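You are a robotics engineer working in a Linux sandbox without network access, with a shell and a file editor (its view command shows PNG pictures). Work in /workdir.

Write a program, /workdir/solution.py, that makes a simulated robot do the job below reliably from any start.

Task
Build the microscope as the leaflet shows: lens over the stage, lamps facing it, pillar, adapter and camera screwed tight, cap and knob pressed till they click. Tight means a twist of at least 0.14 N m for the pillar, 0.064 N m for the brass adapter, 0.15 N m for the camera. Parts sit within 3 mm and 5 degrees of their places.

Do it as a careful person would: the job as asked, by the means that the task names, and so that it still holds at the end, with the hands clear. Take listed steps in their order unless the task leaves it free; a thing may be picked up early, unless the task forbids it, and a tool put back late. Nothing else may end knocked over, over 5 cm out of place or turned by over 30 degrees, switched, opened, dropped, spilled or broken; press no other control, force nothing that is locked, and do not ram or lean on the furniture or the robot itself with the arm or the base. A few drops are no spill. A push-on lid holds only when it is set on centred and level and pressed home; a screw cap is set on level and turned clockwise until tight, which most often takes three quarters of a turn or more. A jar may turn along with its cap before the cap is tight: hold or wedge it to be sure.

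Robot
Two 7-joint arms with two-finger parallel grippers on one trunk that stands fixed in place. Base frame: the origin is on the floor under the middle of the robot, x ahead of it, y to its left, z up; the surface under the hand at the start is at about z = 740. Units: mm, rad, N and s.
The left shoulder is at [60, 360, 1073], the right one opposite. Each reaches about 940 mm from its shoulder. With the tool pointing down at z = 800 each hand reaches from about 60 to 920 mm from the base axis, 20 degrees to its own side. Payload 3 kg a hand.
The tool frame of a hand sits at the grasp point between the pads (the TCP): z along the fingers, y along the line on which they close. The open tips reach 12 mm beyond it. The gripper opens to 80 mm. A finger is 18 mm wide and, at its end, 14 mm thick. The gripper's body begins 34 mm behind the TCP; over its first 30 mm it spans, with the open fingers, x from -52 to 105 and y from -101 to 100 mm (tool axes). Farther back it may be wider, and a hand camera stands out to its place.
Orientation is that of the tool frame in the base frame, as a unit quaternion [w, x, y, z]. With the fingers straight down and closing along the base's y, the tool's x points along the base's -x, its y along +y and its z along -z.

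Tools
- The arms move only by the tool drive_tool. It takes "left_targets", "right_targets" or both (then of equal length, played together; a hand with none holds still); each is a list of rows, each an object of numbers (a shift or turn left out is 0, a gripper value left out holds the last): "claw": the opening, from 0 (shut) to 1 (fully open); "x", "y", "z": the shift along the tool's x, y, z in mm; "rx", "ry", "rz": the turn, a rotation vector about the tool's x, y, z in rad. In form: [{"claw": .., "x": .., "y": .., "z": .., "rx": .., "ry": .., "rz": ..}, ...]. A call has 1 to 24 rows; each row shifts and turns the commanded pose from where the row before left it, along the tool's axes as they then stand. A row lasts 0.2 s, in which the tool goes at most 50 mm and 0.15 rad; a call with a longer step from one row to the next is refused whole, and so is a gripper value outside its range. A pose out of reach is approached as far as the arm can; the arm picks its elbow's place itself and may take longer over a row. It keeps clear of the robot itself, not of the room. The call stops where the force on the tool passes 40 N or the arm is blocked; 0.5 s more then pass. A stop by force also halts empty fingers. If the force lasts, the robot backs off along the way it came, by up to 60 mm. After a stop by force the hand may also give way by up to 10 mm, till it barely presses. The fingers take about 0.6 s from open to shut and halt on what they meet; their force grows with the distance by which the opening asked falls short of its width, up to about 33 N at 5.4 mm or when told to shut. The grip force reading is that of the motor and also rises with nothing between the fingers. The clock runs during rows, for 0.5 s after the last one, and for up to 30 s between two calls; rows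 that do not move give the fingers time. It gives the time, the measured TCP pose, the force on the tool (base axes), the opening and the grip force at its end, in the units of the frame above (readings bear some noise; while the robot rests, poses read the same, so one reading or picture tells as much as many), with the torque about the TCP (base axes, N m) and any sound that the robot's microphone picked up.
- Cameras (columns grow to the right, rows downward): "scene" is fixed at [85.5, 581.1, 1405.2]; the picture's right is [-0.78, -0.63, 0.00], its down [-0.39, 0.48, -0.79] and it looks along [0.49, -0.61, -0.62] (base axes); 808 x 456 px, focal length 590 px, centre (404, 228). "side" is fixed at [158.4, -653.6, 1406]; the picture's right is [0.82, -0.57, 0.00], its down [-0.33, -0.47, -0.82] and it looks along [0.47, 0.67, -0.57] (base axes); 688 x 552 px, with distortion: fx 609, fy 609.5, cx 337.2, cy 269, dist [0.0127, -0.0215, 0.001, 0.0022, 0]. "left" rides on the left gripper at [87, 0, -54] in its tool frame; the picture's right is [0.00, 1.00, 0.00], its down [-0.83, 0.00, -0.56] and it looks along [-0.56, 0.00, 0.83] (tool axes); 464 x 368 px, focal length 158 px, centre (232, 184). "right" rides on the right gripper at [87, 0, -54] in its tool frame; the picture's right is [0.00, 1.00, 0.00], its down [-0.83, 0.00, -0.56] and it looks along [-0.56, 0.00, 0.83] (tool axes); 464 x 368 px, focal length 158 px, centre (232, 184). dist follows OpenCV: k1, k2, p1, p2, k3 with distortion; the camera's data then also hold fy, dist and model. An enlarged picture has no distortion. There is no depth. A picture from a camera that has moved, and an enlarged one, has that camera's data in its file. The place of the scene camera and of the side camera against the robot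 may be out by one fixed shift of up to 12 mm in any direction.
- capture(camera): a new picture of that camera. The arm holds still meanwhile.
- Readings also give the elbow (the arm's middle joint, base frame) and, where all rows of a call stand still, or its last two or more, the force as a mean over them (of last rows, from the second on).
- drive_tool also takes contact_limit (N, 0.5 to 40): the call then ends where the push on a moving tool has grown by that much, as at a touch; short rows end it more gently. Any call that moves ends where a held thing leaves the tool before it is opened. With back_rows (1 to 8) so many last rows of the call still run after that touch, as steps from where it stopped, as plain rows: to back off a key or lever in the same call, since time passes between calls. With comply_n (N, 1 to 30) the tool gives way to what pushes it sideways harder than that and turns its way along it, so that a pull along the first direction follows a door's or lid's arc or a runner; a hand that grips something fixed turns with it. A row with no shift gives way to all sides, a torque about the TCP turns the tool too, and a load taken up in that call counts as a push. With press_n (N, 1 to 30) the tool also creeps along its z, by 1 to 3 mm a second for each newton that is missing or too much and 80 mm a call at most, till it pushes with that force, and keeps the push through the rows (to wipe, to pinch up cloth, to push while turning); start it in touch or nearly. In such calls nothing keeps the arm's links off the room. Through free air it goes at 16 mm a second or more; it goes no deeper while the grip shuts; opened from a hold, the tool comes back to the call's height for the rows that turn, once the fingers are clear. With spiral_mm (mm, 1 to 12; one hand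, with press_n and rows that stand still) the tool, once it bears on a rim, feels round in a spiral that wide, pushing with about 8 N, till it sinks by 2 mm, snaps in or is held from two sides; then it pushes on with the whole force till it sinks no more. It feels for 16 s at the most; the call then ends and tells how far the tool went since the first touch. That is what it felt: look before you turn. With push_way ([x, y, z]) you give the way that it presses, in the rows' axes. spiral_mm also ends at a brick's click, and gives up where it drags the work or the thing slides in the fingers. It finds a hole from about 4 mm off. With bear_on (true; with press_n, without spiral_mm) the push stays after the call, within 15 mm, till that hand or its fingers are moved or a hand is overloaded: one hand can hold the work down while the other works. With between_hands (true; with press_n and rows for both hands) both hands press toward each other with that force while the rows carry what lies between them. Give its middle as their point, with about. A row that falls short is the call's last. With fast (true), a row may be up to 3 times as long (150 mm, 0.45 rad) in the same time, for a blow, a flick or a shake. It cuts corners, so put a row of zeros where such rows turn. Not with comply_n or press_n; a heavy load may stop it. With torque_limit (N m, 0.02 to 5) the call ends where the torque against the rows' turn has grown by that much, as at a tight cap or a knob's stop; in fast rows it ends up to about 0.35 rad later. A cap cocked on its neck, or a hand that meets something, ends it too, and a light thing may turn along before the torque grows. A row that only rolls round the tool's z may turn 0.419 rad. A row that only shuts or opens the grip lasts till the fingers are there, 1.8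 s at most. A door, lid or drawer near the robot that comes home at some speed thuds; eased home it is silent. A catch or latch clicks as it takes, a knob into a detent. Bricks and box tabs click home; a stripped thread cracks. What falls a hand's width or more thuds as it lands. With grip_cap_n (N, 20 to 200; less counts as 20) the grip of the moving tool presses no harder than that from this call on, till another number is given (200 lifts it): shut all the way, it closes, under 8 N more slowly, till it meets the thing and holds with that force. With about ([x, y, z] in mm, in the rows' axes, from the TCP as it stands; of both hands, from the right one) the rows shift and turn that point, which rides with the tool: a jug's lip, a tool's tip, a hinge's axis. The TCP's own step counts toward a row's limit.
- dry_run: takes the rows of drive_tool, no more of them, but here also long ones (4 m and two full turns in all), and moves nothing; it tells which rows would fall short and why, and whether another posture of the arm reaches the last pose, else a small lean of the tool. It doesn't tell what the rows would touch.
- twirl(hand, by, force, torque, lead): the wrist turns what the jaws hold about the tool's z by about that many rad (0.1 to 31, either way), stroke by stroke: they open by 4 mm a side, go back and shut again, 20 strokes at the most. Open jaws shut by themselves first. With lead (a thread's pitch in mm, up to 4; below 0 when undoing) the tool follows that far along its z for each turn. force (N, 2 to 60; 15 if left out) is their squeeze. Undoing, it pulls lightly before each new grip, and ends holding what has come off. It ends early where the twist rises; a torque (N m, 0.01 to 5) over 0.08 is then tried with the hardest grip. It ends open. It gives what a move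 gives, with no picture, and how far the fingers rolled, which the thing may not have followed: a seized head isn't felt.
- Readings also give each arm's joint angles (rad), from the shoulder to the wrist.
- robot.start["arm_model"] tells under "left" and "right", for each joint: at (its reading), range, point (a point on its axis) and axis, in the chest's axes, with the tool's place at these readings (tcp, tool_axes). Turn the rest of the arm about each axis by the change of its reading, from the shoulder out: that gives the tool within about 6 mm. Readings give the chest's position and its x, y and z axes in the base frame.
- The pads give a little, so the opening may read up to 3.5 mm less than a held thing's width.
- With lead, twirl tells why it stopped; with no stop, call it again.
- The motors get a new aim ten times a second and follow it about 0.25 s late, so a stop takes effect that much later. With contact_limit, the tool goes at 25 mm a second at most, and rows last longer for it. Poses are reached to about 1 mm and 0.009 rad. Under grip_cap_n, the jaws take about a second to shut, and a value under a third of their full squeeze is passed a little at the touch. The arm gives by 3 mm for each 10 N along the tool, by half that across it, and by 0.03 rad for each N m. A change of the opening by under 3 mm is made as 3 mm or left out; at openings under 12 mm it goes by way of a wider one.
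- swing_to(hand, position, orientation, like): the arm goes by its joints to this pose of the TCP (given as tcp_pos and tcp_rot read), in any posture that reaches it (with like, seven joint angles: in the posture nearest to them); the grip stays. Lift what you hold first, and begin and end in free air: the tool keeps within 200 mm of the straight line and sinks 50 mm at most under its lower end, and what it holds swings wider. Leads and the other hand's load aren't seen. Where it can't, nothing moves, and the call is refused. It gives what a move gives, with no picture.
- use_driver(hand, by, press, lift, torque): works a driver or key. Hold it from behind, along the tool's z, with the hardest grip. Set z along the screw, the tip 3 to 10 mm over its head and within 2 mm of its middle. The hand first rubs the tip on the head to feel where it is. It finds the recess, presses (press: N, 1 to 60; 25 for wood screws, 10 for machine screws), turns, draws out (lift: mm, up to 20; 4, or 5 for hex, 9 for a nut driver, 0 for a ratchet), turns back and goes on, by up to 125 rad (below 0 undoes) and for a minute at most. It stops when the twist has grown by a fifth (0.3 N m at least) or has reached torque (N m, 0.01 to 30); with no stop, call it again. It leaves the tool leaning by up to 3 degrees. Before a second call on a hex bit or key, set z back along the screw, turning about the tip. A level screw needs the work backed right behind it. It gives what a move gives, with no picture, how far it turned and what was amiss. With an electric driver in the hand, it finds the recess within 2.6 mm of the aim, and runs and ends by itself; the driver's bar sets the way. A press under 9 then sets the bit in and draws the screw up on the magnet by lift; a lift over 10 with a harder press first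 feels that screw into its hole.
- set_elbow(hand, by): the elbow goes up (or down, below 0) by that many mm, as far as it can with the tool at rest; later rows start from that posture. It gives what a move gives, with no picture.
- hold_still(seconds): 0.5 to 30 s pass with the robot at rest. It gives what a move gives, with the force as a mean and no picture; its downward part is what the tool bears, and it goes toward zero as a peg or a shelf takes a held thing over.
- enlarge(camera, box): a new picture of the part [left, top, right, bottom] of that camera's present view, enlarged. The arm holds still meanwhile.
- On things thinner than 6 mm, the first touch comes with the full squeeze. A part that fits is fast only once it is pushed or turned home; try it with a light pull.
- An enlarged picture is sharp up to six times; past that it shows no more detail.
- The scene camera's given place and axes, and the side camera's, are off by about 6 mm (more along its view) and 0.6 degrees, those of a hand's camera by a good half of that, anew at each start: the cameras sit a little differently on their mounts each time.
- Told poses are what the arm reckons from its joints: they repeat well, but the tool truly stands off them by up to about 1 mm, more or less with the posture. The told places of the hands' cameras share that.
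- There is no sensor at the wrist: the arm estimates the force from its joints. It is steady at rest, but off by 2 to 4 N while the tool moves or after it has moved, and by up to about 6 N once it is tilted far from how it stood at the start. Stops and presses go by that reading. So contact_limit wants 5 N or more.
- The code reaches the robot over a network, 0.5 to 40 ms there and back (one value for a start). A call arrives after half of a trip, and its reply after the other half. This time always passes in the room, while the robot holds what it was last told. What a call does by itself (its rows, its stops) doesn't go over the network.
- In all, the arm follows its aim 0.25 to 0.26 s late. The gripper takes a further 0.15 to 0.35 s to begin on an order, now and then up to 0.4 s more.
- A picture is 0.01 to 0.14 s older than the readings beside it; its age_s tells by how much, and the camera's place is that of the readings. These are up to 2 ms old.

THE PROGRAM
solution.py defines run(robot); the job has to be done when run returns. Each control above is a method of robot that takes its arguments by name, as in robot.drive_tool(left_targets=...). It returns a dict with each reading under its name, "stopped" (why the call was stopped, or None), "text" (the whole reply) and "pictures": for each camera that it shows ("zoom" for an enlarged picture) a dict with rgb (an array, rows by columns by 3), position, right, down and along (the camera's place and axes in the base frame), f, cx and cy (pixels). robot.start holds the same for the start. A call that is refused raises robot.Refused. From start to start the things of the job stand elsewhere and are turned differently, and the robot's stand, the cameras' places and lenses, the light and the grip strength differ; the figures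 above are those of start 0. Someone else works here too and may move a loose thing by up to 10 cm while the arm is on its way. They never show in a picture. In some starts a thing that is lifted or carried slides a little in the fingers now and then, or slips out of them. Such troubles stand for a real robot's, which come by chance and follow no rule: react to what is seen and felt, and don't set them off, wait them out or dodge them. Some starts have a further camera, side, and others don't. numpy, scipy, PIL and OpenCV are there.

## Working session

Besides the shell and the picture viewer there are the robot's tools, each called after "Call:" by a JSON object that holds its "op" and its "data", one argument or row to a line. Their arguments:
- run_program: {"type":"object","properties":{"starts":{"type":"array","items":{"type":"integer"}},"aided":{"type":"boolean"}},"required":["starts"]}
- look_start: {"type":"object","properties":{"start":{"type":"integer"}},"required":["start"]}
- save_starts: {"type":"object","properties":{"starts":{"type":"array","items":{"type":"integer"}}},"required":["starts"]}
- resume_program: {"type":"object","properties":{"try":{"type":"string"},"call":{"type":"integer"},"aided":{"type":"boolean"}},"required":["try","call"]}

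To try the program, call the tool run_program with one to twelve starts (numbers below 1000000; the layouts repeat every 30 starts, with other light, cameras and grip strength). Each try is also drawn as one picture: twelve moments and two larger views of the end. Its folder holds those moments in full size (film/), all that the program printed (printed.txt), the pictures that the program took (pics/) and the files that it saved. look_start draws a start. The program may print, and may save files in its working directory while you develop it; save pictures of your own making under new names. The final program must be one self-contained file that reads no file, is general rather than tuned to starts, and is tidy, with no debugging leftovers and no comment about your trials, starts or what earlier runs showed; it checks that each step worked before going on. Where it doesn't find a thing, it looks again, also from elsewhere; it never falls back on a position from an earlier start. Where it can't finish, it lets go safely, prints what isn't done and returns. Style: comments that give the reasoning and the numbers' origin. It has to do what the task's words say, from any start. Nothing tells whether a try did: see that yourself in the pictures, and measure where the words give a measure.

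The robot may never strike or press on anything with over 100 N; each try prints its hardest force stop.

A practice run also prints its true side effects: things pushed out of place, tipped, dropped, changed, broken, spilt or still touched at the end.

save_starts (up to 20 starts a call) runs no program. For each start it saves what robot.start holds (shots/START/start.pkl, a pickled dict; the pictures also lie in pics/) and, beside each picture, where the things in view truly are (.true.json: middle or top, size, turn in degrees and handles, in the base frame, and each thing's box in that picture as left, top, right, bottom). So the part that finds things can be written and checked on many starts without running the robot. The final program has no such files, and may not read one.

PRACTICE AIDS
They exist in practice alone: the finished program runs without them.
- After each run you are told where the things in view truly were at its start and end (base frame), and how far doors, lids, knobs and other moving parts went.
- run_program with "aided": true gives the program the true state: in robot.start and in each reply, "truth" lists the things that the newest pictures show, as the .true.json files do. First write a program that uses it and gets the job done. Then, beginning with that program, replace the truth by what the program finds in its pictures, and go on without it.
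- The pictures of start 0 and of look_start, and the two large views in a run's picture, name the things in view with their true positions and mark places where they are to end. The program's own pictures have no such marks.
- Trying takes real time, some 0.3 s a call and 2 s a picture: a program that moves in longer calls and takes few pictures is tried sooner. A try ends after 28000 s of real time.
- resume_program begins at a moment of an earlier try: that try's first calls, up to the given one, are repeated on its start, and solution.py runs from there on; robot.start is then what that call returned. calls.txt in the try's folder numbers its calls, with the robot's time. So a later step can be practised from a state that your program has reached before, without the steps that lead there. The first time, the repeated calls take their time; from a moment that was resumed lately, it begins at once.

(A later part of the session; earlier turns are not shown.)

View /workdir/runs/062_start367/film.png

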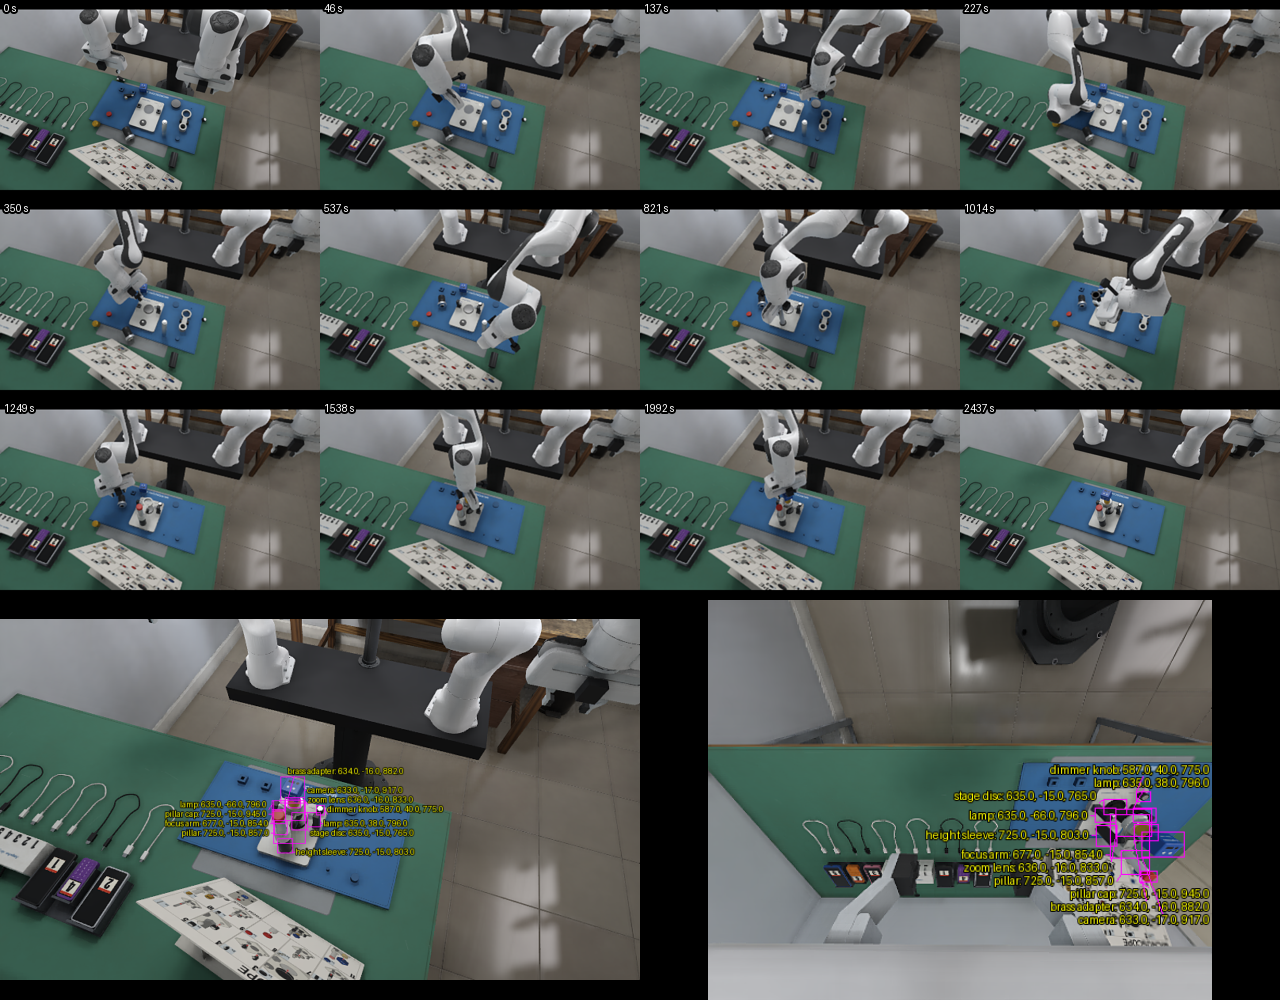

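```bash
cd /workdir; cmp final.py solution.py && echo same; wc -l solution.py; ls runs | tail -20; for s in 348 354 367; do echo "== $s"; cat runs/062_start$s/printed.txt; done
```

```text
same
2672 solution.py
058_start328
058_start329
058_start330
058_start333
058_start337
059_start329
060_start329
061_start329
062_start341
062_start343
062_start346
062_start348
062_start350
062_start352
062_start354
062_start356
062_start359
062_start360
062_start365
062_start367
== 348
The disc is 0.9 mm aside, 1.6 mm above and 0.9 degrees off its seat.
Trouble: the lamp has slid in the fingers.
The lamp is 1.3 mm aside, 1.3 mm above and 3.2 degrees off its seat.
The lamp is 0.7 mm aside, 1.0 mm above and 0.8 degrees off its seat.
Trouble: there is no way to put the knob in its place.
Trouble: the knob slipped out of the left hand.
The knob is 1.0 mm aside, 0.9 mm above and 0.5 degrees off its seat.
Trouble: there is no room to turn the pillar.
The pillar is 0.3 mm aside, -0.5 mm above and 0.1 degrees off its seat.
The sleeve is 0.2 mm aside, 0.7 mm above and 0.4 degrees off its seat.
Trouble: there is no way to put the focus arm in its place.
The focus arm is 0.6 mm aside, 1.1 mm above and 1.4 degrees off its seat.
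The cap is 0.1 mm aside, -0.8 mm above and 0.2 degrees off its seat.
The lens is 0.7 mm aside, -0.1 mm above and 0.3 degrees off its seat.
The adapter is 0.2 mm aside, 0.3 mm above and 0.3 degrees off its seat.
The camera is 0.3 mm aside, -1.0 mm above and 0.4 degrees off its seat.
The camera is 0.3 mm aside, -1.0 mm above and 0.6 degrees off its seat.
Trouble: the lens is not over the stage.
The camera is 0.2 mm aside, -0.9 mm above and 0.4 degrees off its seat.
The lamp is 0.2 mm aside, 0.9 mm above and 0.3 degrees off its seat.
The lamp is 0.4 mm aside, 0.4 mm above and 2.9 degrees off its seat.
The camera is 0.3 mm aside, -1.3 mm above and 0.3 degrees off its seat.
The microscope is built.
== 354
The disc is 0.6 mm aside, 0.4 mm above and 1.2 degrees off its seat.
The lamp is 0.1 mm aside, -0.0 mm above and 3.8 degrees off its seat.
The lamp is 0.9 mm aside, 0.0 mm above and 1.1 degrees off its seat.
Trouble: there is no way to put the knob in its place.
The knob is 0.9 mm aside, 0.2 mm above and 0.3 degrees off its seat.
Trouble: there is no way to put the pillar in its place.
Trouble: there is no way to put the pillar in its place.
The pillar is 0.5 mm aside, -0.2 mm above and 0.1 degrees off its seat.
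The sleeve is 0.2 mm aside, -0.2 mm above and 0.1 degrees off its seat.
The focus arm is 0.2 mm aside, 0.6 mm above and 1.8 degrees off its seat.
The cap is 0.2 mm aside, -1.0 mm above and 0.1 degrees off its seat.
The lens is 0.3 mm aside, -0.0 mm above and 0.4 degrees off its seat.
The adapter is 0.1 mm aside, 0.3 mm above and 0.3 degrees off its seat.
The camera is 0.1 mm aside, -1.1 mm above and 0.8 degrees off its seat.
The camera is 0.3 mm aside, -1.2 mm above and 1.3 degrees off its seat.
Trouble: the lens is not over the stage.
The camera is 0.2 mm aside, -1.0 mm above and 0.9 degrees off its seat.
The lamp is 0.4 mm aside, 0.1 mm above and 0.7 degrees off its seat.
The lamp is 0.2 mm aside, -0.3 mm above and 1.1 degrees off its seat.
The camera is 0.2 mm aside, -0.9 mm above and 0.7 degrees off its seat.
The microscope is built.
== 367
The disc is 0.5 mm aside, 2.5 mm above and 3.1 degrees off its seat.
The lamp is 0.2 mm aside, 1.1 mm above and 1.3 degrees off its seat.
The lamp is 0.4 mm aside, 0.7 mm above and 0.9 degrees off its seat.
The knob is 0.4 mm aside, 1.1 mm above and 1.0 degrees off its seat.
Trouble: there is no way to put the pillar in its place.
The pillar is 0.5 mm aside, 0.0 mm above and 0.2 degrees off its seat.
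The sleeve is 0.3 mm aside, -0.1 mm above and 0.2 degrees off its seat.
The focus arm is 0.4 mm aside, 0.8 mm above and 1.7 degrees off its seat.
Trouble: the lens is not over the stage.
The focus arm is 0.6 mm aside, 0.8 mm above and 1.2 degrees off its seat.
The cap is 0.2 mm aside, -0.3 mm above and 0.8 degrees off its seat.
The lens is 0.5 mm aside, 0.3 mm above and 0.6 degrees off its seat.
The adapter is 0.3 mm aside, 0.3 mm above and 0.2 degrees off its seat.
The camera is 0.3 mm aside, -1.5 mm above and 0.0 degrees off its seat.
Trouble: the lens is not over the stage.
The camera is 0.3 mm aside, -1.2 mm above and 1.7 degrees off its seat.
The camera is 0.3 mm aside, -1.2 mm above and 1.5 degrees off its seat.
Trouble: the lens is not over the stage.
The camera is 0.2 mm aside, -2.0 mm above and 0.3 degrees off its seat.
The lamp is 0.5 mm aside, 0.5 mm above and 0.8 degrees off its seat.
The lamp is 0.7 mm aside, 0.2 mm above and 0.2 degrees off its seat.
The camera is 0.2 mm aside, -1.7 mm above and 0.9 degrees off its seat.
The microscope is built.
```

```bash
cd /workdir; ls src src_057; diff -r src_057 src | head -400
```

```text
src:
a_geom.py
b_solids.py
c_parts.py
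d_vision.py
e_arm.py
f_hand.py
g_look.py
h_bench.py
i_scout.py
j_grips.py
k_handle.py
l_steps.py
m_fetch.py
n_insert.py
o_run.py

src_057:
a_geom.py
b_solids.py
c_parts.py
d_vision.py
e_arm.py
f_hand.py
g_look.py
h_bench.py
i_scout.py
j_grips.py
k_handle.py
l_steps.py
m_fetch.py
n_insert.py
o_run.py
diff -r src_057/c_parts.py src/c_parts.py
49c49,50
< PILLAR = Model([Cylinder(25, 0, 170, LIGHT, fillet=1.0), Cylinder(16, 169, 178, LIGHT, fillet=1.0)], round_=True)
---
> PILLAR = Model([Cylinder(25, 0, 170, LIGHT, fillet=1.0), Cylinder(16, 169, 178, LIGHT, fillet=1.0)],
>                [((0, 0, 0), 12.3)], round_=True)
diff -r src_057/d_vision.py src/d_vision.py
49a50,52
>     def takes_in(self, thing):
>         return self.inside(self.project(apply(thing.pose, thing.model.shell))[0]).all()
> 
diff -r src_057/h_bench.py src/h_bench.py
184,185c184,201
<         return self.best_fit(part, guesses, views, np.repeat([4, min(0.25, 7 / model.radius)], 3),
<                              merit=lambda at: 0.5 * evidence.merit(model, at) + 0.04 * at[2, 2])
---
>         share = self.best_fit(part, guesses, views, np.repeat([4, min(0.25, 7 / model.radius)], 3),
>                               merit=lambda at: 0.5 * evidence.merit(model, at) + 0.04 * at[2, 2])
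>         if model is PILLAR:
>             self.tell_ends(part, views)
>         return share
> 
>     def tell_ends(self, pillar, views):
>         """The pillar's long sides outweigh its ends in a fit, so the ends alone decide which way round it is. Spigot
>         and bore have some 20 edge samples in a view; a lead of 4 keeps the present pose if they are out of sight."""
>         others, fits = self.scenery(but=[pillar]), []
>         for pillar.pose, score in ((pillar.pose, 4), (pillar.pose @ pose(170 * Z, turn(X * math.pi)), 0)):
>             fit_edges(pillar, views, others, np.repeat([1, 0.01], 3), FINE)
>             for view in views:
>                 points, _, gaps, clarity, _ = view.edges_near(pillar, others, 1.5)
>                 heights = apply(inverse(pillar.pose), points)[:, 2]
>                 score += (clarity * np.exp(-gaps ** 2) - 0.5)[(heights < 2) | (heights > 168)].sum()
>             fits.append((score, pillar.pose))
>         pillar.pose = max(fits, key=lambda fit: fit[0])[1]
diff -r src_057/i_scout.py src/i_scout.py
98c98,104
<         return bench.pinpoint(part, close_ups(nearer_hands(bench.rig, part.middle)[0], part)) > SURE
---
>         for _ in range(3):  # again if it is far from where the pictures were aimed, or partly outside them
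>             middle, views = part.middle, close_ups(nearer_hands(bench.rig, part.middle)[0], part)
>             if bench.pinpoint(part, views) <= SURE:
>                 return False
>             if math.dist(part.middle, middle) < 15 and all(view.takes_in(part) for view in views):
>                 break
>         return True
102,104c108,109
<             believed, middle = part.pose, part.middle
<             # Found far from where the pictures were aimed, it is partly outside them and is measured again.
<             if measure() and (np.linalg.norm(part.middle - middle) < 15 or measure()):
---
>             believed = part.pose
>             if measure():
diff -r src_057/j_grips.py src/j_grips.py
74,75c74,76
< def find_dock(hand, part, at, grip, lift=True, also=()):
<     """The dock for a part at a pose, or None if there is no room or no reach. The other hand is taken to be away."""
---
> def find_dock(hand, part, at, grip, lift=True, also=(), slants=()):
>     """The dock for a part at a pose, or None if there is no room or no reach. The other hand is taken to be away.
>     If the part can't go straight up, it takes whichever of the slanting ways gets it free soonest."""
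93c94,96
<         loaded = empty and lift and hand.way_out(tool, posture, up, things, grip.width, load)
---
>         lifted = functools.partial(hand.way_out, tool, posture, things=things, opening=grip.width, load=load)
>         loaded = empty and lift and (
>             lifted(up) or min(filter(None, map(lifted, slants)), key=lambda way: len(way[0]), default=None))
101c104
< def docks(hand, part, options, wanted=lambda grip: True, lift=True, steepest=STEEPEST):
---
> def docks(hand, part, options, wanted=lambda grip: True, steepest=STEEPEST, **ways):
117c120
<             dock = find_dock(hand, part, *options[i][:2], lift)
---
>             dock = find_dock(hand, part, *options[i][:2], **ways)
diff -r src_057/k_handle.py src/k_handle.py
58,59c58,61
<     hand.move(shifted(hand.aim, 10 * Z), step=5)
<     hand.move(shifted(hand.aim, (hand.dock.loaded[0][2, 3] - hand.aim[2, 3]) * Z), step=25)
---
>     dock, start = hand.dock, hand.aim
>     way = (dock.loaded[0] - dock.at @ dock.grip.tool)[:3, 3]
>     hand.move(shifted(start, 10 * unit(way)), step=5)
>     hand.move(shifted(start, way), step=25)
diff -r src_057/m_fetch.py src/m_fetch.py
19c19,21
<     return with_either_hand(bench, part, lambda hand: next(pick_ups(hand, part, part.pose, steepest=60 * DEG), None))
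---
>     """From under a lamp's head or the focus arm, a part has to be drawn out at a slant."""
>     limits = {"steepest": 60 * DEG, "slants": Z + 2 * circle(8)}
>     return with_either_hand(bench, part, lambda hand: next(pick_ups(hand, part, part.pose, **limits), None))
diff -r src_057/o_run.py src/o_run.py
26,31c26,33
<     """Swing the focus arm over the stage by the part that is still in the fingers."""
<     pivot, angle = bench.focus_arm.pose[:3, 3], swing_of(bench)
<     if abs(angle) * PILLAR_X > 0.6:
<         motion = pose(pivot, turn(-angle * Z)) @ pose(-pivot)
<         carry_riders(bench, motion)
<         hand.move(motion @ hand.pose, step=2, linger=2)
---
>     """Swing the focus arm over the stage by the part that is still in the fingers. The arm may lag by the lens's play
>     in its ring, so the hand goes on by half of that."""
>     pivot, angle, play = bench.focus_arm.pose[:3, 3], swing_of(bench), 1.2 / PILLAR_X
>     if abs(angle) > play / 2:
>         wanted, farther = (pose(pivot, turn(-(angle + math.copysign(extra, angle)) * Z)) @ pose(-pivot)
>                            for extra in (0, play / 2))
>         carry_riders(bench, wanted)
>         hand.move(farther @ hand.pose, step=2, linger=2)
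67c69
<     allowed = 5 if part.model is not CAMERA else 1.4 if attempt < 3 else 2.2
---
>     allowed = 5 if part.model is not CAMERA else 1.4 if attempt < 5 else 2.2
```

```bash
cd /workdir; cat src/j_grips.py; cat src/k_handle.py
```

```text
# ----------------------------------------------------------------------------
# Grips, and the ways to and from them
# ----------------------------------------------------------------------------

# Where each part can be taken: a point between the pads, the width there, the yaws of the closing line, and the tilts
# with which it can be built in from there. Most parts go in from straight above, so that they can be pressed and
# turned. A lamp only drops in and may be held aslant; the sleeve is held from the side, as the pillar passes through.
# The focus arm would lock on the pillar if it were pushed at its ring, so it is put on by its collar or its knobs.
ASLANT = range(-75, 76, 15)
BITES = {
    DISC: [((0, 0, 8), 58, [0], [0])],
    KNOB: [((0, 0, 11), 21.7, [0], [0])],
    PILLAR: [((0, 0, 151), 25, [0], [0]), ((0, 0, 95), 25, [0], [])],
    SLEEVE: [((0, 0, 60), 36, [0], [-90, -75, 75, 90]), ((0, 0, 25), 36, [0], [])],
    FOCUS_ARM: [((0, 0, 20), 42, [0, 180], [0]), ((-37, 0, 16), 52, [0, 180], [30, 45]),
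                ((-PILLAR_X - 24.2, 0, 9), 8.5, [90, 270], [])],
    CAP: [((0, 0, 10), 30, [0], [0])],
    LENS: [((0, 0, 63), 50, [0], [0]), ((0, 0, 40), 39.8, [0], []), ((0, 0, 22), 39.8, [0], [])],
    ADAPTER: [((0, 0, 19), 34, [0], [0]), ((0, 0, 6), 34, [0], [])],
    CAMERA: [((0, 0, 32), 44, [0], [0]), ((0, 0, 19), 44, [0], [])],
    LAMP: [((0, 0, 50), 17.5, [0, 180], ASLANT), ((0, 0, 23), 17.5, [0, 90, 180, 270], ASLANT)]}
# Bites from end to end, for when a part lies with its side against something: a point between the pads, and the length.
LENGTHWISE = {LAMP: ((0, 0, 30.5), 61), SLEEVE: ((10, 0, 35), 70), LENS: ((0, 0, 36.5), 73), ADAPTER: ((3, 0, 18), 36),
              KNOB: ((0, 0, 8.5), 17), CAP: ((3, 0, 7), 14), CAMERA: ((0, 0, 23), 46), DISC: ((10, 0, 5.5), 11)}
LEAST_ROOM = 0.8  # between the open fingers and anything else; they have to reach to a millimetre from the ground
STEEPEST = 80 * DEG  # beyond this lean of the tool the wrist meets the table
STEEP = 35 * DEG     # up to this lean a pick-up is easy


class Grip:
    """A way to hold a part: the tool's pose in the part's frame."""

    def __init__(self, tool, width, tilt=0, cost=0.0, builds=False):
        self.lengthwise = abs(tool[2, 1]) > 0.7
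        self.tool, self.width, self.tilt, self.builds = tool, width, tilt, builds
        self.cost = cost + 0.5 * self.lengthwise  # so held, a part can only be laid down again
        self.stands = abs(tilt) <= 60 and not self.lengthwise  # so held, it can be stood upright on the board


@functools.lru_cache(maxsize=None)
def grips(model):
    """Each bite with the tool tilted every 15 degrees about the closing line, and drawn back by up to 10 mm."""
    found, all_round = [], range(-165, 181, 15)
    bites = [(pose(point), *rest, all_round) for point, *rest in BITES[model]]
    if model in LENGTHWISE:  # for a round part one tilt stands for all
        point, length = LENGTHWISE[model]
        bites.append((pose(point, turn(Y * 90 * DEG)), length, [90, 270], [], [0] if model.round else all_round))
    for frame, width, yaws, building, tilts in bites:
        _, hand, wanted = hand_shape(round(width + 2))
        for yaw, tilt, back in itertools.product(yaws, tilts, (0, 2.5, 5, 7.5, 10)):
            tool = frame @ pose(rotation=tool_axes(yaw * DEG, tilt * DEG)) @ pose(-back * Z)
            if (model.distance(apply(tool, hand)) - wanted).min() > 0:
                found.append(Grip(tool, width, tilt, 0.04 * abs(back - 4), tilt in building))
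    return found


def twins(model, at):
    """The poses that can't be told from this one; a round part's first has its y level, for fingers to close along."""
    spins = [0.0]
    if model.round:
        spins = heading(at[2]) * (abs(at[2, 2]) < 0.99) + np.arange(0, 360, 15) * DEG
    return [at @ pose(model.middle, turn(Z * spin) @ same) @ pose(-model.middle)
            for same in model.alike for spin in spins]


class Dock:
    """A hand at a part. Its straight ways out, empty and loaded, end at a (pose, posture) in free air."""

    def __init__(self, hand, at, grip, opening, posture, empty, loaded, cost):
        self.hand, self.at, self.grip, self.opening, self.posture, self.cost = hand, at, grip, opening, posture, cost
        self.empty, self.loaded = [way and (way[0][-1], way[1][-1]) for way in (empty, loaded)]


def find_dock(hand, part, at, grip, lift=True, also=(), slants=()):
    """The dock for a part at a pose, or None if there is no room or no reach. The other hand is taken to be away.
    If the part can't go straight up, it takes whichever of the slanting ways gets it free soonest."""
    tool, things = at @ grip.tool, hand.rig.known(but=[part]) + list(also)
    if any(np.less(pose_gap(tool, failed), (12, 0.4)).all() for failed in hand.mishaps):
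        return None
    for spare in (14, 8):
        opening = min(grip.width + spare, FULL_OPENING)
        room, higher = hand.room([tool, shifted(tool, 8 * Z)], things, opening)
        if room >= LEAST_ROOM:
            break
    if room < LEAST_ROOM or hand.room([tool], things, grip.width)[0] < LEAST_ROOM:
        return None
    with_part, load = things + [Thing(part.name, part.model, at)], (part.model, inverse(grip.tool))
    up = at[:3, 2] if at[2, 2] > math.cos(5 * DEG) else Z  # a seat may lean a little
    for posture in hand.arm.solve([tool])[0]:
        if hand.arm_room([posture], things)[0] < 0:
            continue
        empty = (hand.way_out(tool, posture, -tool[:3, 2], with_part, opening)
                 or hand.way_out(tool, posture, Z, with_part, opening))
        lifted = functools.partial(hand.way_out, tool, posture, things=things, opening=grip.width, load=load)
        loaded = empty and lift and (
            lifted(up) or min(filter(None, map(lifted, slants)), key=lambda way: len(way[0]), default=None))
        if empty and (loaded or not lift):
            # The ground is always near, so the room to the sides is judged a little higher up.
            cost = hand.arm.strain(posture) + 0.25 * max(0, 9 - higher) + 0.1 * (14 - spare)
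            return Dock(hand, at, grip, opening, posture, empty, loaded, cost)
    return None


def docks(hand, part, options, wanted=lambda grip: True, steepest=STEEPEST, **ways):
    """The docks for options (pose, grip, cost), the best first; each is worked out only when its turn may have come."""
    tools = np.reshape([at @ grip.tool for at, grip, _ in options], (-1, 4, 4))
    leans, widths = np.arccos(np.clip(-tools[:, 2, 2], -1, 1)), np.array([grip.width for _, grip, _ in options])
    hopeful = leans < steepest
    for width in set(widths[hopeful]):  # a few of the hand's points rule most of them out at little cost
        some, (_, points, room) = hopeful & (widths == width), hand_shape(round(min(width + 8, FULL_OPENING)))
        hopeful[some] = room_left(points[::23], room[::23], tools[some], hand.rig.known(but=[part])) >= LEAST_ROOM - 1
    queue = [(cost + grip.cost + 0.8 * leans[i] + 0.2 * (1 - tools[i, 1, 1]), i, None)
             for i, (_, grip, cost) in enumerate(options) if hopeful[i]]
    heapq.heapify(queue)
    while queue:
        cost, i, dock = heapq.heappop(queue)
        if dock:
            yield dock
        elif wanted(options[i][1]):
            dock = find_dock(hand, part, *options[i][:2], **ways)
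            if dock:
                heapq.heappush(queue, (cost + max(0, dock.cost - 0.15), i, dock))


def pick_ups(hand, part, at, wanted=lambda grip: True, **limits):
    options = [(twin, grip, 0) for twin in twins(part.model, at) for grip in grips(part.model)]
    return docks(hand, part, options, wanted, **limits)
# ----------------------------------------------------------------------------
# Taking, putting down and handing over
# ----------------------------------------------------------------------------

TOUCH = 8.0  # N; the force reading is off by up to 4 N while the arm moves
HAND_BREADTH = 125.0  # how far the hand and its camera reach out from the fingers, with room to spare
GIVE = 0.4   # mm by which arm, pads and microscope give for each newton of push


def glance(bench, hand, part, shift, twist):
    """Measure anew, from where the hand stands, a part that may be off by that much. Gives whether it was there."""
    hand.rig.rest()
    view, before = snap(hand, apply(part.pose, part.model.shell), 20), part.pose
    share, _ = fit_edges(part, [view], bench.scenery(), np.repeat([shift, twist], 3), (2 * shift + 1, 2, *FINE))
    if share < 0.8 * SURE:
        part.pose = before
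    return share >= 0.8 * SURE


def approach(bench, part, dock):
    """Bring the fingers to the part, after a last look: it may have been moved while the arm was on its way."""
    hand = dock.hand
    hand.back_off()
    hand.grip(dock.opening)
    hand.mishaps.append(dock.at @ dock.grip.tool)  # till it has gone well
    hand.travel(*dock.empty)
    if not glance(bench, hand, part, 1.2, min(0.02, 0.6 / part.model.radius)):
        raise Trouble(f"the {part.name} is not where it was")
    if hand.other.held is part:
        hand.other.hold = inverse(hand.other.pose) @ part.pose
    tool = part.pose @ dock.grip.tool
    hand.move(shifted(dock.empty[0], (tool - dock.at @ dock.grip.tool)[:3, 3]))
    hand.move(tool, contact_limit=TOUCH)
    if pose_gap(hand.pose, tool)[0] > 3:
        if not hand.other.held:  # another part may have been moved here
            search_bench(bench, but=part)
        raise Trouble(f"the fingers met something on their way to the {part.name}")


def take(bench, part, dock):
    hand, giver = dock.hand, dock.hand.other
    part.pose = dock.at
    if giver.held is part:
        giver.hold = inverse(giver.pose) @ part.pose
    approach(bench, part, dock)
    # The closing pads draw the part to their middle.
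    hold = inverse(hand.pose) @ part.pose
    hold[1, 3] -= apply(hold, dock.grip.tool[:3, 3])[1]
    hand.shut_on(dock.grip.width)
    if not -4.5 < hand.width - dock.grip.width < 2:  # the pads give by up to 3.5 mm
        hand.grip(dock.opening)
        raise Trouble(f"the fingers closed on something other than the {part.name}")
    hand.held, hand.hold, hand.dock, giver.held = part, hold, dock, None
    hand.mishaps.pop()


def lift_clear(hand):
    dock, start = hand.dock, hand.aim
    way = (dock.loaded[0] - dock.at @ dock.grip.tool)[:3, 3]
    hand.move(shifted(start, 10 * unit(way)), step=5)
    hand.move(shifted(start, way), step=25)


def check_hold(bench, hand):
    """Measure how the part lies in the fingers. Gives whether it has slid so far that the grip is another one.

    Between the pads it is freest to slide along them and to pivot about the closing line."""
    part, tool, dock = hand.held, hand.pose, hand.dock
    model, expected = part.model, part.pose
    lever = part.middle - tool[:3, 3]
    shifts = [np.r_[axis * size, 0, 0, 0] for axis, size in zip(tool[:3, :3].T, (2, 1, 2))]
    turns = [np.r_[np.cross(axis, lever), axis] * size for axis, size in zip(tool[:3, :3].T, (0.02, 0.05, 0.02))]
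    spread = np.transpose(shifts + turns)
    hand.rig.rest()
    views = [snap(hand, apply(expected, model.shell), 20)]
    share, _ = fit_edges(part, views, bench.scenery(), spread, (4, 2.5, *FINE))
    if share < SURE + 0.2:
        guesses = [tool @ pose(slide, turn(Y * angle * DEG)) @ hand.hold
                   for angle in range(-72, 73, 8) for slide in (0 * Z, 7 * Z, 7 * X, -7 * X)]
        views.append(snap(hand, apply(expected, model.shell), 20 + 0.5 * model.radius))
        share = bench.best_fit(part, [part.pose] + guesses, views, spread)
    if share < (0.8 if model.alike_poses(part.pose, expected, 3, 0.06) else 1.05) * SURE:
        part.pose = expected
        raise Trouble(f"it doesn't show how the {part.name} lies in the fingers")
    hand.hold = inverse(tool) @ part.pose
    if model.alike_poses(hand.hold, inverse(dock.grip.tool), 3.5, 0.06):
        return False
    builds = dock.grip.builds and model.twist(hand.hold[:3, :3], dock.grip.tool[:3, :3].T) < 15 * DEG
    dock.grip = Grip(inverse(hand.hold), dock.grip.width, builds=builds)
    return True


def carry(hand, options, preferred=lambda dock: True):
    """Bring the held part over the best of the options for a dock, a preferred one if it is among the first."""
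    hand.other.park()
    found, again = itertools.tee(docks(hand, hand.held, options))
    dock = next(filter(preferred, itertools.islice(found, 60)), None) or next(again, None)
    if not dock:
        raise Trouble(f"there is no way to put the {hand.held.name} in its place")
    hand.dock = dock
    hand.mishaps.append(dock.at @ dock.grip.tool)
    hand.travel(*dock.loaded)
    hand.mishaps.pop()
    return dock


def push(hand, axis, force):
    """Press against the axis by position; press_n would leave the robot's aim at a depth that it doesn't tell.
    The arm bends aside under the push and would shove the foot, so its aim gives way to that, by 0.3 mm a newton."""
    hand.move(hand.aim, linger=2)
    unloaded, start, across = hand.read("mean force"), hand.pose, np.eye(3) - np.outer(axis, axis)
    for _ in range(6):
        felt = hand.read("mean force") - unloaded
        missing, aside = force - felt @ axis, across @ (0.3 * felt - (hand.pose - start)[:3, 3])
        if missing < 3 and np.linalg.norm(aside) < 1.2:
            break
        hand.move(shifted(hand.aim, 0.8 * aside - axis * GIVE * np.clip(missing, 0, 12)), linger=3)


def release_seated(hand, opening):
    """Open the fingers on a part that is on its mate. A lens that is free to rock in its ring as they open may
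    kick, which undoes the threads, so the optics are pressed flat on the ring till then."""
    eased, rocks = hand.aim, hand.held and hand.held.model in OPTICS
    if rocks:
        with contextlib.suppress(Bump):
            push(hand, -eased[:3, 2], 1.5 * TOUCH)
    hand.release(opening)
    if rocks:
        hand.move(eased)


def let_go(hand, release=Hand.release):
    hand.move(hand.pose, linger=1)  # aiming at where it stands eases the arm
    release(hand, hand.dock.opening)
    hand.back_off(-hand.aim[:3, 2])


def put_down(hand, spots):
    """Rest the held part at one of the (pose, cost), if it can be so that it is easy to take up again, and feel for
    the ground. If it has slid in, so that the fingertips would come down first, it is let go a little higher."""
    def handy(dock):
        return any(next(pick_ups(either, part, dock.at, lambda grip: grip.stands or passed and not grip.lengthwise,
                                 steepest=STEEP if passed else STEEPEST), None) for either in (hand, hand.other))

    part, passed = hand.held, hand.held.model is LAMP  # a lamp is turned upright by passing it to the other hand
    dock = carry(hand, [(shifted(at, 6 * high * Z), hand.dock.grip, cost + 2 * high)
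                        for at, cost in spots for high in (0, 1)], handy)
    tool = dock.at @ inverse(hand.hold)
    if not hand.move(shifted(tool, 8 * Z), step=5, contact_limit=TOUCH):
        hand.move(shifted(tool, -7 * Z), step=2, contact_limit=0.75 * TOUCH)
    let_go(hand)


def free_spots(bench, part, down=-Z):
    """Places on the bare board for the part with that side down, near and roomy ones first. Each is a list of the
    poses, 30 degrees apart about the upright, in which it is clear of other things."""
    model, board, step, most = part.model, WORK_BOARD.solids[0], 3, 40
    grid = np.dstack(np.meshgrid(*[np.arange(-half, half, step) for half in board.half[:2]], board.half[2:]))
    grid = apply(board.frame, grid)
    ground = apply(bench.board.pose, grid)
    # Lifted a little, points tell where something is nearer to them than the board is.
    free = np.min([thing.distance(ground + 7 * Z, 10) for thing in bench.rig.known(but=[part])], axis=0) > 6
    gaps = np.minimum(step * cv2.distanceTransform(free.astype(np.uint8), cv2.DIST_L2, 3), most)
    reach, poses, rooms = math.ceil(model.radius / step) + 2, [], []
    for yaw in range(0, 360, 30):
        attitude = turn(Z * yaw * DEG) @ shortest_turn(down, -Z)
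        shell = (model.shell - model.middle) @ attitude.T
        outline = cv2.convexHull(np.round(shell[:, :2] / step).astype(np.int32) + reach)
        shadow = cv2.dilate(cv2.fillConvexPoly(np.zeros((2 * reach + 1,) * 2, np.uint8), outline, 1), None)
        rooms.append(cv2.erode(gaps, shadow, borderType=cv2.BORDER_CONSTANT, borderValue=0)[::6, ::6].ravel())
        poses.append(pose(-attitude @ model.middle - shell[:, 2].min() * Z, attitude))
    grid, ground, rooms = grid[::6, ::6].reshape(-1, 3), ground[::6, ::6].reshape(-1, 3), np.transpose(rooms)
    costs = (np.linalg.norm(ground - part.middle, axis=1) + 6 * (most - rooms.max(1))
             + 100 * ((grid[:, 0] > 60) & (np.abs(grid[:, 1]) < 180)))  # beside the pillar the hand has little room
    return [[bench.board.pose @ shifted(poses[k], grid[i]) for k in np.argsort(-rooms[i], kind="stable")
             if rooms[i, k] > max(2, rooms[i].max() - 12)]
            for i in np.argsort(costs) if rooms[i].max() > 2 and not bench.behind_foot(ground[i])]


def gap_between(thing, model, at):
    return thing.distance(apply(at, model.shell), 2 * HAND_BREADTH).min()


def lay_aside(bench, hand, clear_of=()):
    """Put the held part down in a free place: upright if it stands, else on a side, else as it hangs from fingers
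    that point down. It goes a hand's breadth from the things whose way it is in; the tall pillar also from the foot."""
    part, spots = hand.held, []
    sides = [Y, -Y, -X] if part.model is LAMP else [-Z] if part.model is FOCUS_ARM else [-Z, X, -X]
    clear_of = [*clear_of, bench.foot] if part.model is PILLAR else clear_of
    hand.back_off()
    for rank, down in enumerate(sides + [hand.hold[2, :3]]):
        free = [spot for spot in free_spots(bench, part, down)
                if all(gap_between(thing, part.model, spot[0]) > HAND_BREADTH + 10 for thing in clear_of)]
        for i, spot in enumerate(free[:16] + free[16::8]):
            cost = 1.5 * min(rank, 1) + 3 * (rank == len(sides)) + 0.05 * i
            spots += [(at, cost + hand.rig.random.uniform(0, 0.4)) for at in spot]  # so that a second try differs
    put_down(hand, spots)


def drag_ways(bench, part):
    """Directions all round and along the leaflet, each with a twist; sliding, a part turns easily. A round part on
    its side would roll from under the fingers, unless it goes straight along its axis."""
    axis, along = part.pose[:3, 2], bench.leaflet.pose[:3, 1]
    if part.model.round and abs(axis[2]) < 0.5:
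        return [(unit(axis * (sign, sign, 0)), 0) for sign in (1, -1)]
    twists = [0] if part.model.round else [0, 0.6, -0.6]
    return [(way, twist) for twist in twists for way in (along, -along, *circle(12))]


def find_drag(bench, part):
    """A dock for the fingertips on top of a part that lies too close to others to be gripped, and the shortest level
    motion after which it could be. As dragging is rough, the motion goes a little farther."""
    model, at, things = part.model, part.pose, bench.rig.known(but=[part])
    shell = apply(at, model.shell)
    offs = np.linalg.norm((shell - part.middle)[:, :2], axis=1)
    top = np.append(part.middle[:2], shell[offs < offs.min() + 12, 2].max() + 5)
    presses = [(at, Grip(inverse(at) @ pose(top, tool_axes(yaw * DEG, tilt * DEG)) @ pose(-TIP * Z), 0), abs(tilt) / 5)
               for yaw in range(-90, 91, 15) for tilt in (0, 15, -15, 30)]
    presses = [dock for hand in nearer_hands(bench.rig, top) for dock in docks(hand, part, presses, lift=False)]
    for length, (way, twist) in itertools.product((8, 20, 40, 65, 100, 135, 170, 210, 260), drag_ways(bench, part)):
        def motion(share):
            return pose(top + share * (length + 15) * way, turn(share * twist * Z)) @ pose(-top)

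        path = np.array([motion(share) @ at for share in np.linspace(0, 1, 12 + length // 10)])
        room = room_left(model.shell + 3 * at[2, :3], 0.0, path, things)  # lifted, so that the ground doesn't count
        x, y, _ = apply(inverse(bench.table.pose) @ motion(1), top)
        on_table = min(x - TABLE.low[0], TABLE.high[1] - y) > model.radius
        if room.min() < min(room[0], 1.5) - 1.5 or not on_table or not presses or abs(twist) > length / 60:
            continue
        enough = motion(length / (length + 15)) @ at
        if any(next(pick_ups(hand, part, enough, steepest=STEEP), None) for hand in bench.rig.hands):
            for dock in presses:
                hand, tools = dock.hand, path @ dock.grip.tool
                postures = hand.arm.follow(dock.posture, tools) if hand.room(tools, things, 0).min() > 1 else None
                if postures is not None and hand.arm_room(postures, things).min() > 1:
                    return dock, motion(1)
    return None


def drag(bench, part, dock, motion):
    """The pads grip better than the board does, so a part that they press on slides along with them."""
    hand, dock.opening = dock.hand, 0
    hand.other.park()
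    approach(bench, part, dock)
    hand.move(shifted(hand.aim, -10 * Z), step=2, contact_limit=0.75 * TOUCH)
    hand.move(shifted(hand.aim, -GIVE * TOUCH * Z))
    under = inverse(hand.pose) @ part.pose
    hand.move(motion @ hand.aim, step=3, contact_limit=3 * TOUCH)
    hand.aim, part.pose = hand.pose, hand.pose @ under
    hand.back_off()
    hand.grip(FULL_OPENING)


def fits_beside(grip, other):
    """Whether two hands can hold a part with these grips, and open."""
    shapes = [hand_shape(round(g.width + 10)) for g in (grip, other)]
    between = inverse(grip.tool) @ other.tool
    return all((model.distance(apply(t, points)) - wanted).min() > 3
               for (model, _, _), (_, points, wanted), t in zip(shapes, shapes[::-1], (between, inverse(between))))


def find_meeting(bench, giver, part, grip, other):
    """Docks for both hands at a part in the air. The tools form a V, low over the board in case the part falls."""
    taker, things = giver.other, bench.rig.known(but=[part])
    across = unit(grip.tool[:3, 2] - other.tool[:3, 2])
    down = unit(grip.tool[:3, 2] + other.tool[:3, 2] - 0.01 * np.cross(across, np.cross(across, grip.tool[:3, 0])))
    level = (np.column_stack([giver.sign * X, -giver.sign * Y, -Z]) @ np.array([np.cross(across, down), across, down]))
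    options = np.array(list(itertools.product((-70, 10), (-200, -100, 0, 100), (130, 190, 250, 310),
                                              (0, -0.3, 0.3), (0, -0.5, -1.0, 0.4), (0, -0.4, 0.4))))
    places = apply(bench.board.pose, options[:, :3])
    costs = options[:, 2] / 150 + np.abs(places[:, 1]) / 200 + np.abs(options[:, 3:]).sum(1) * 0.6
    order = np.argsort(costs)[:500]
    rotations = Rotation.from_rotvec(options[order, 3:]).as_matrix() @ level
    ats = np.array(list(map(pose, places[order], rotations))) @ pose(-part.model.middle)
    found = []
    for batch in np.array_split(np.arange(len(ats)), 5):
        for hand, g in ((taker, other), (giver, grip)):
            room = hand.room(ats[batch] @ g.tool, things, g.width + 14, (part.model, inverse(g.tool)))
            batch = batch[room >= FREE_AIR + 3]
            postures = dict(zip(batch, hand.arm.solve(ats[batch] @ g.tool)))
            batch = batch[[bool(postures[i]) for i in batch]]
        for i in batch:
            at = ats[i]
            taking = find_dock(taker, part, at, other, False, giver.body(at @ grip.tool, postures[i][0], grip.width))
            giving = taking and find_dock(giver, part, at, grip, False,
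                                          taker.body(at @ other.tool, taking.posture, other.width))
            if giving:
                strain = giver.arm.strain(giving.posture) + taker.arm.strain(taking.posture)
                found.append((costs[order[i]] + strain, giving, taking))
            if len(found) == 6:
                break
        if found:
            return min(found, key=lambda entry: entry[0])[1:]
    return None


def hand_over(bench, giving, taking):
    giver, part = giving.hand, giving.hand.held
    giver.travel(giving.at @ giving.grip.tool, giving.posture)
    if check_hold(bench, giver):
        raise Trouble(f"the {part.name} has slid in the fingers")
    giver.move(giving.at @ inverse(giver.hold))
    take(bench, part, taking)
    giver.release(giving.opening)
    giver.move(shifted(giver.aim, (giving.empty[0] - giving.at @ giving.grip.tool)[:3, 3]), step=20)
    giver.park()
```

```bash
cd /workdir; cat src/m_fetch.py; grep -n "no way to put\|no room to turn" src/*.py; grep -l "no way to put" runs/05*/printed.txt runs/05*/log.txt runs/04*/log.txt 2>/dev/null | head -40
```

```text
# ----------------------------------------------------------------------------
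# Getting a part into a grip from which it can be built in
# ----------------------------------------------------------------------------

def pick_up(bench, part, dock):
    dock.hand.other.park()
    take(bench, part, dock)
    lift_clear(dock.hand)
    check_hold(bench, dock.hand)
    return dock.hand


def with_either_hand(bench, part, way):
    """The first plan that the way gives for a hand, the nearer hand first."""
    return next(filter(None, map(way, nearer_hands(bench.rig, part.middle))), None)


def any_pick_up(bench, part):
    """From under a lamp's head or the focus arm, a part has to be drawn out at a slant."""
    limits = {"steepest": 60 * DEG, "slants": Z + 2 * circle(8)}
    return with_either_hand(bench, part, lambda hand: next(pick_ups(hand, part, part.pose, **limits), None))


def neighbours(bench, part):
    """The loose parts within a hand's breadth of it, the nearest first."""
    gaps = {other: gap_between(part, other.model, other.pose) for other in bench.loose(but=[part])}
    return sorted((other for other, gap in gaps.items() if gap < HAND_BREADTH), key=gaps.get)


def in_the_way(bench, part):
    """The neighbours without any one of which the part could be picked up."""
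    for other in neighbours(bench, part):
        other.astray = True
        freed, other.astray = any_pick_up(bench, part), False
        if freed:
            yield other


def remove_one(bench, part, others):
    """Lay the first of the others that can be picked up well away from the part. Gives whether there was one."""
    for other in others:
        locate(bench, other)
        if dock := any_pick_up(bench, other):
            lay_aside(bench, pick_up(bench, other, dock), clear_of=[part])
            return True
    return False


def make_room(bench, part):
    """Lift the part to a freer place; else a neighbour that is in the way; else drag the part; else at least thin
    out its neighbours. Gives whether there was anything to do."""
    if dock := any_pick_up(bench, part):
        lay_aside(bench, pick_up(bench, part, dock))
    elif not remove_one(bench, part, in_the_way(bench, part)):
        if plan := find_drag(bench, part):
            drag(bench, part, *plan)
        else:
            return remove_one(bench, part, neighbours(bench, part))
    return True


def clear_behind_foot(bench):
    """Move the parts that the pillar would shut in, the larger ones first while there is most room for them."""
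    for part in sorted(bench.parts, key=lambda p: -p.model.radius):
        if part in bench.fixed or part.model is PILLAR:
            continue
        if part.pose is None or bench.behind_foot(part.middle):
            locate(bench, part)
            if bench.behind_foot(part.middle) and make_room(bench, part):
                locate(bench, part)


def fetch(bench, step):
    """Take the part with a grip from which it can be built in: at once if it lies well, else after standing it
    upright on the board, else by passing it to the other hand, if need be after making room for one of these.
    Gives the hand that has it."""
    part, model = step.part, step.part.model

    @functools.lru_cache(maxsize=None)
    def builds(hand, grip):
        return grip.builds and any(find_dock(hand, part, at, grip) for at, _, _ in step.places(grip)
                                   if (at @ grip.tool)[2, 2] < -math.cos(STEEPEST))

    def at_once(hand, at):
        return next(pick_ups(hand, part, at, functools.partial(builds, hand)), None)

    def by_standing(hand):
        def handy(spot):  # those of its poses from which either hand can go on
            good = [at for at in spot[:1 if model.round else None] if at_once(hand, at) or at_once(hand.other, at)]
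            return spot if good and model.round else good

        spots = filter(None, map(handy, free_spots(bench, part)[:40]))
        picks = pick_ups(hand, part, part.pose, lambda grip: grip.stands)
        picks = list({dock.grip: dock for dock in list(itertools.islice(picks, 8))[::-1]}.values())[::-1]
        for spot in itertools.islice(spots, 8 if picks else 0):
            for dock in picks:
                if next(docks(hand, part, [(at, dock.grip, 0) for at in spot]), None):
                    return dock, [(at, 0) for at in spot]

    @functools.lru_cache(maxsize=None)
    def partners(hand, tilt, grip):
        """The best grips for the other hand to take over with, tilted that far at most."""
        if grip.lengthwise:
            return []
        spins = [pose(rotation=turn(Z * yaw * DEG)) for yaw in (range(0, 360, 90) if step.free else [0])]
        owns = sorted((own for own in grips(model) if own.builds and abs(own.tilt) <= tilt),
                      key=lambda own: own.cost + abs(own.tilt) / 60)
        found = ((spin, own) for own in owns for spin in spins
                 if fits_beside(grip, Grip(spin @ own.tool, own.width)) and builds(hand.other, own))
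        return list(itertools.islice(found, 3))

    def by_passing(tilt, hand):
        picks = pick_ups(hand, part, part.pose, functools.partial(partners, hand, tilt), steepest=STEEP)
        for dock in itertools.islice(picks, 5):
            for spin, own in partners(hand, tilt, dock.grip):
                if meeting := find_meeting(bench, hand, part, dock.grip, Grip(spin @ own.tool, own.width)):
                    meeting[1].at, meeting[1].grip = meeting[1].at @ spin, own
                    return dock, meeting

    first, seat = functools.partial(with_either_hand, bench, part), Thing("seat", model, step.seat)
    for _ in range(6):
        builds.cache_clear()  # things have moved since the last round
        partners.cache_clear()
        if not first(lambda hand: any(builds(hand, grip) for grip in grips(model))):
            if not remove_one(bench, seat, neighbours(bench, seat)):
                break
        elif dock := first(lambda hand: at_once(hand, part.pose)):
            return pick_up(bench, part, dock)
        elif model is not LAMP and (plan := first(by_standing)):  # a lamp would have to balance on its plug
            put_down(pick_up(bench, part, plan[0]), plan[1])
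        elif plan := first(functools.partial(by_passing, 0)) or first(functools.partial(by_passing, 90)):
            hand = pick_up(bench, part, plan[0])
            hand_over(bench, *plan[1])
            return hand.other
        elif not make_room(bench, part):
            break
        locate(bench, part)
    raise no_way(bench, part)


def no_way(bench, part):
    """With nothing else left, the ways that have failed get another chance."""
    for hand in bench.rig.hands:
        hand.mishaps.clear()
    return Trouble(f"there is no way to take the {part.name}")


def regrip(bench, step):
    """Take a part that is on its mate already, to press or turn it home; if it can be, with a grip that gets there."""
    part = step.part
    for anyhow, hand in itertools.product((False, True), nearer_hands(bench.rig, part.middle)):
        for dock in pick_ups(hand, part, part.pose, lambda grip: grip.builds, lift=False):
            if anyhow or find_dock(hand, part, step.seat_near(dock.at), dock.grip, lift=False):
                hand.other.park()
                take(bench, part, dock)
                return hand
    raise no_way(bench, part)
src/k_handle.py:99:        raise Trouble(f"there is no way to put the {hand.held.name} in its place")
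src/n_insert.py:114:        raise Trouble(f"there is no room to turn the {part.name}")
runs/052_start175/log.txt
runs/044_start175/log.txt
runs/047_start240/log.txt
runs/047_start258/log.txt
```

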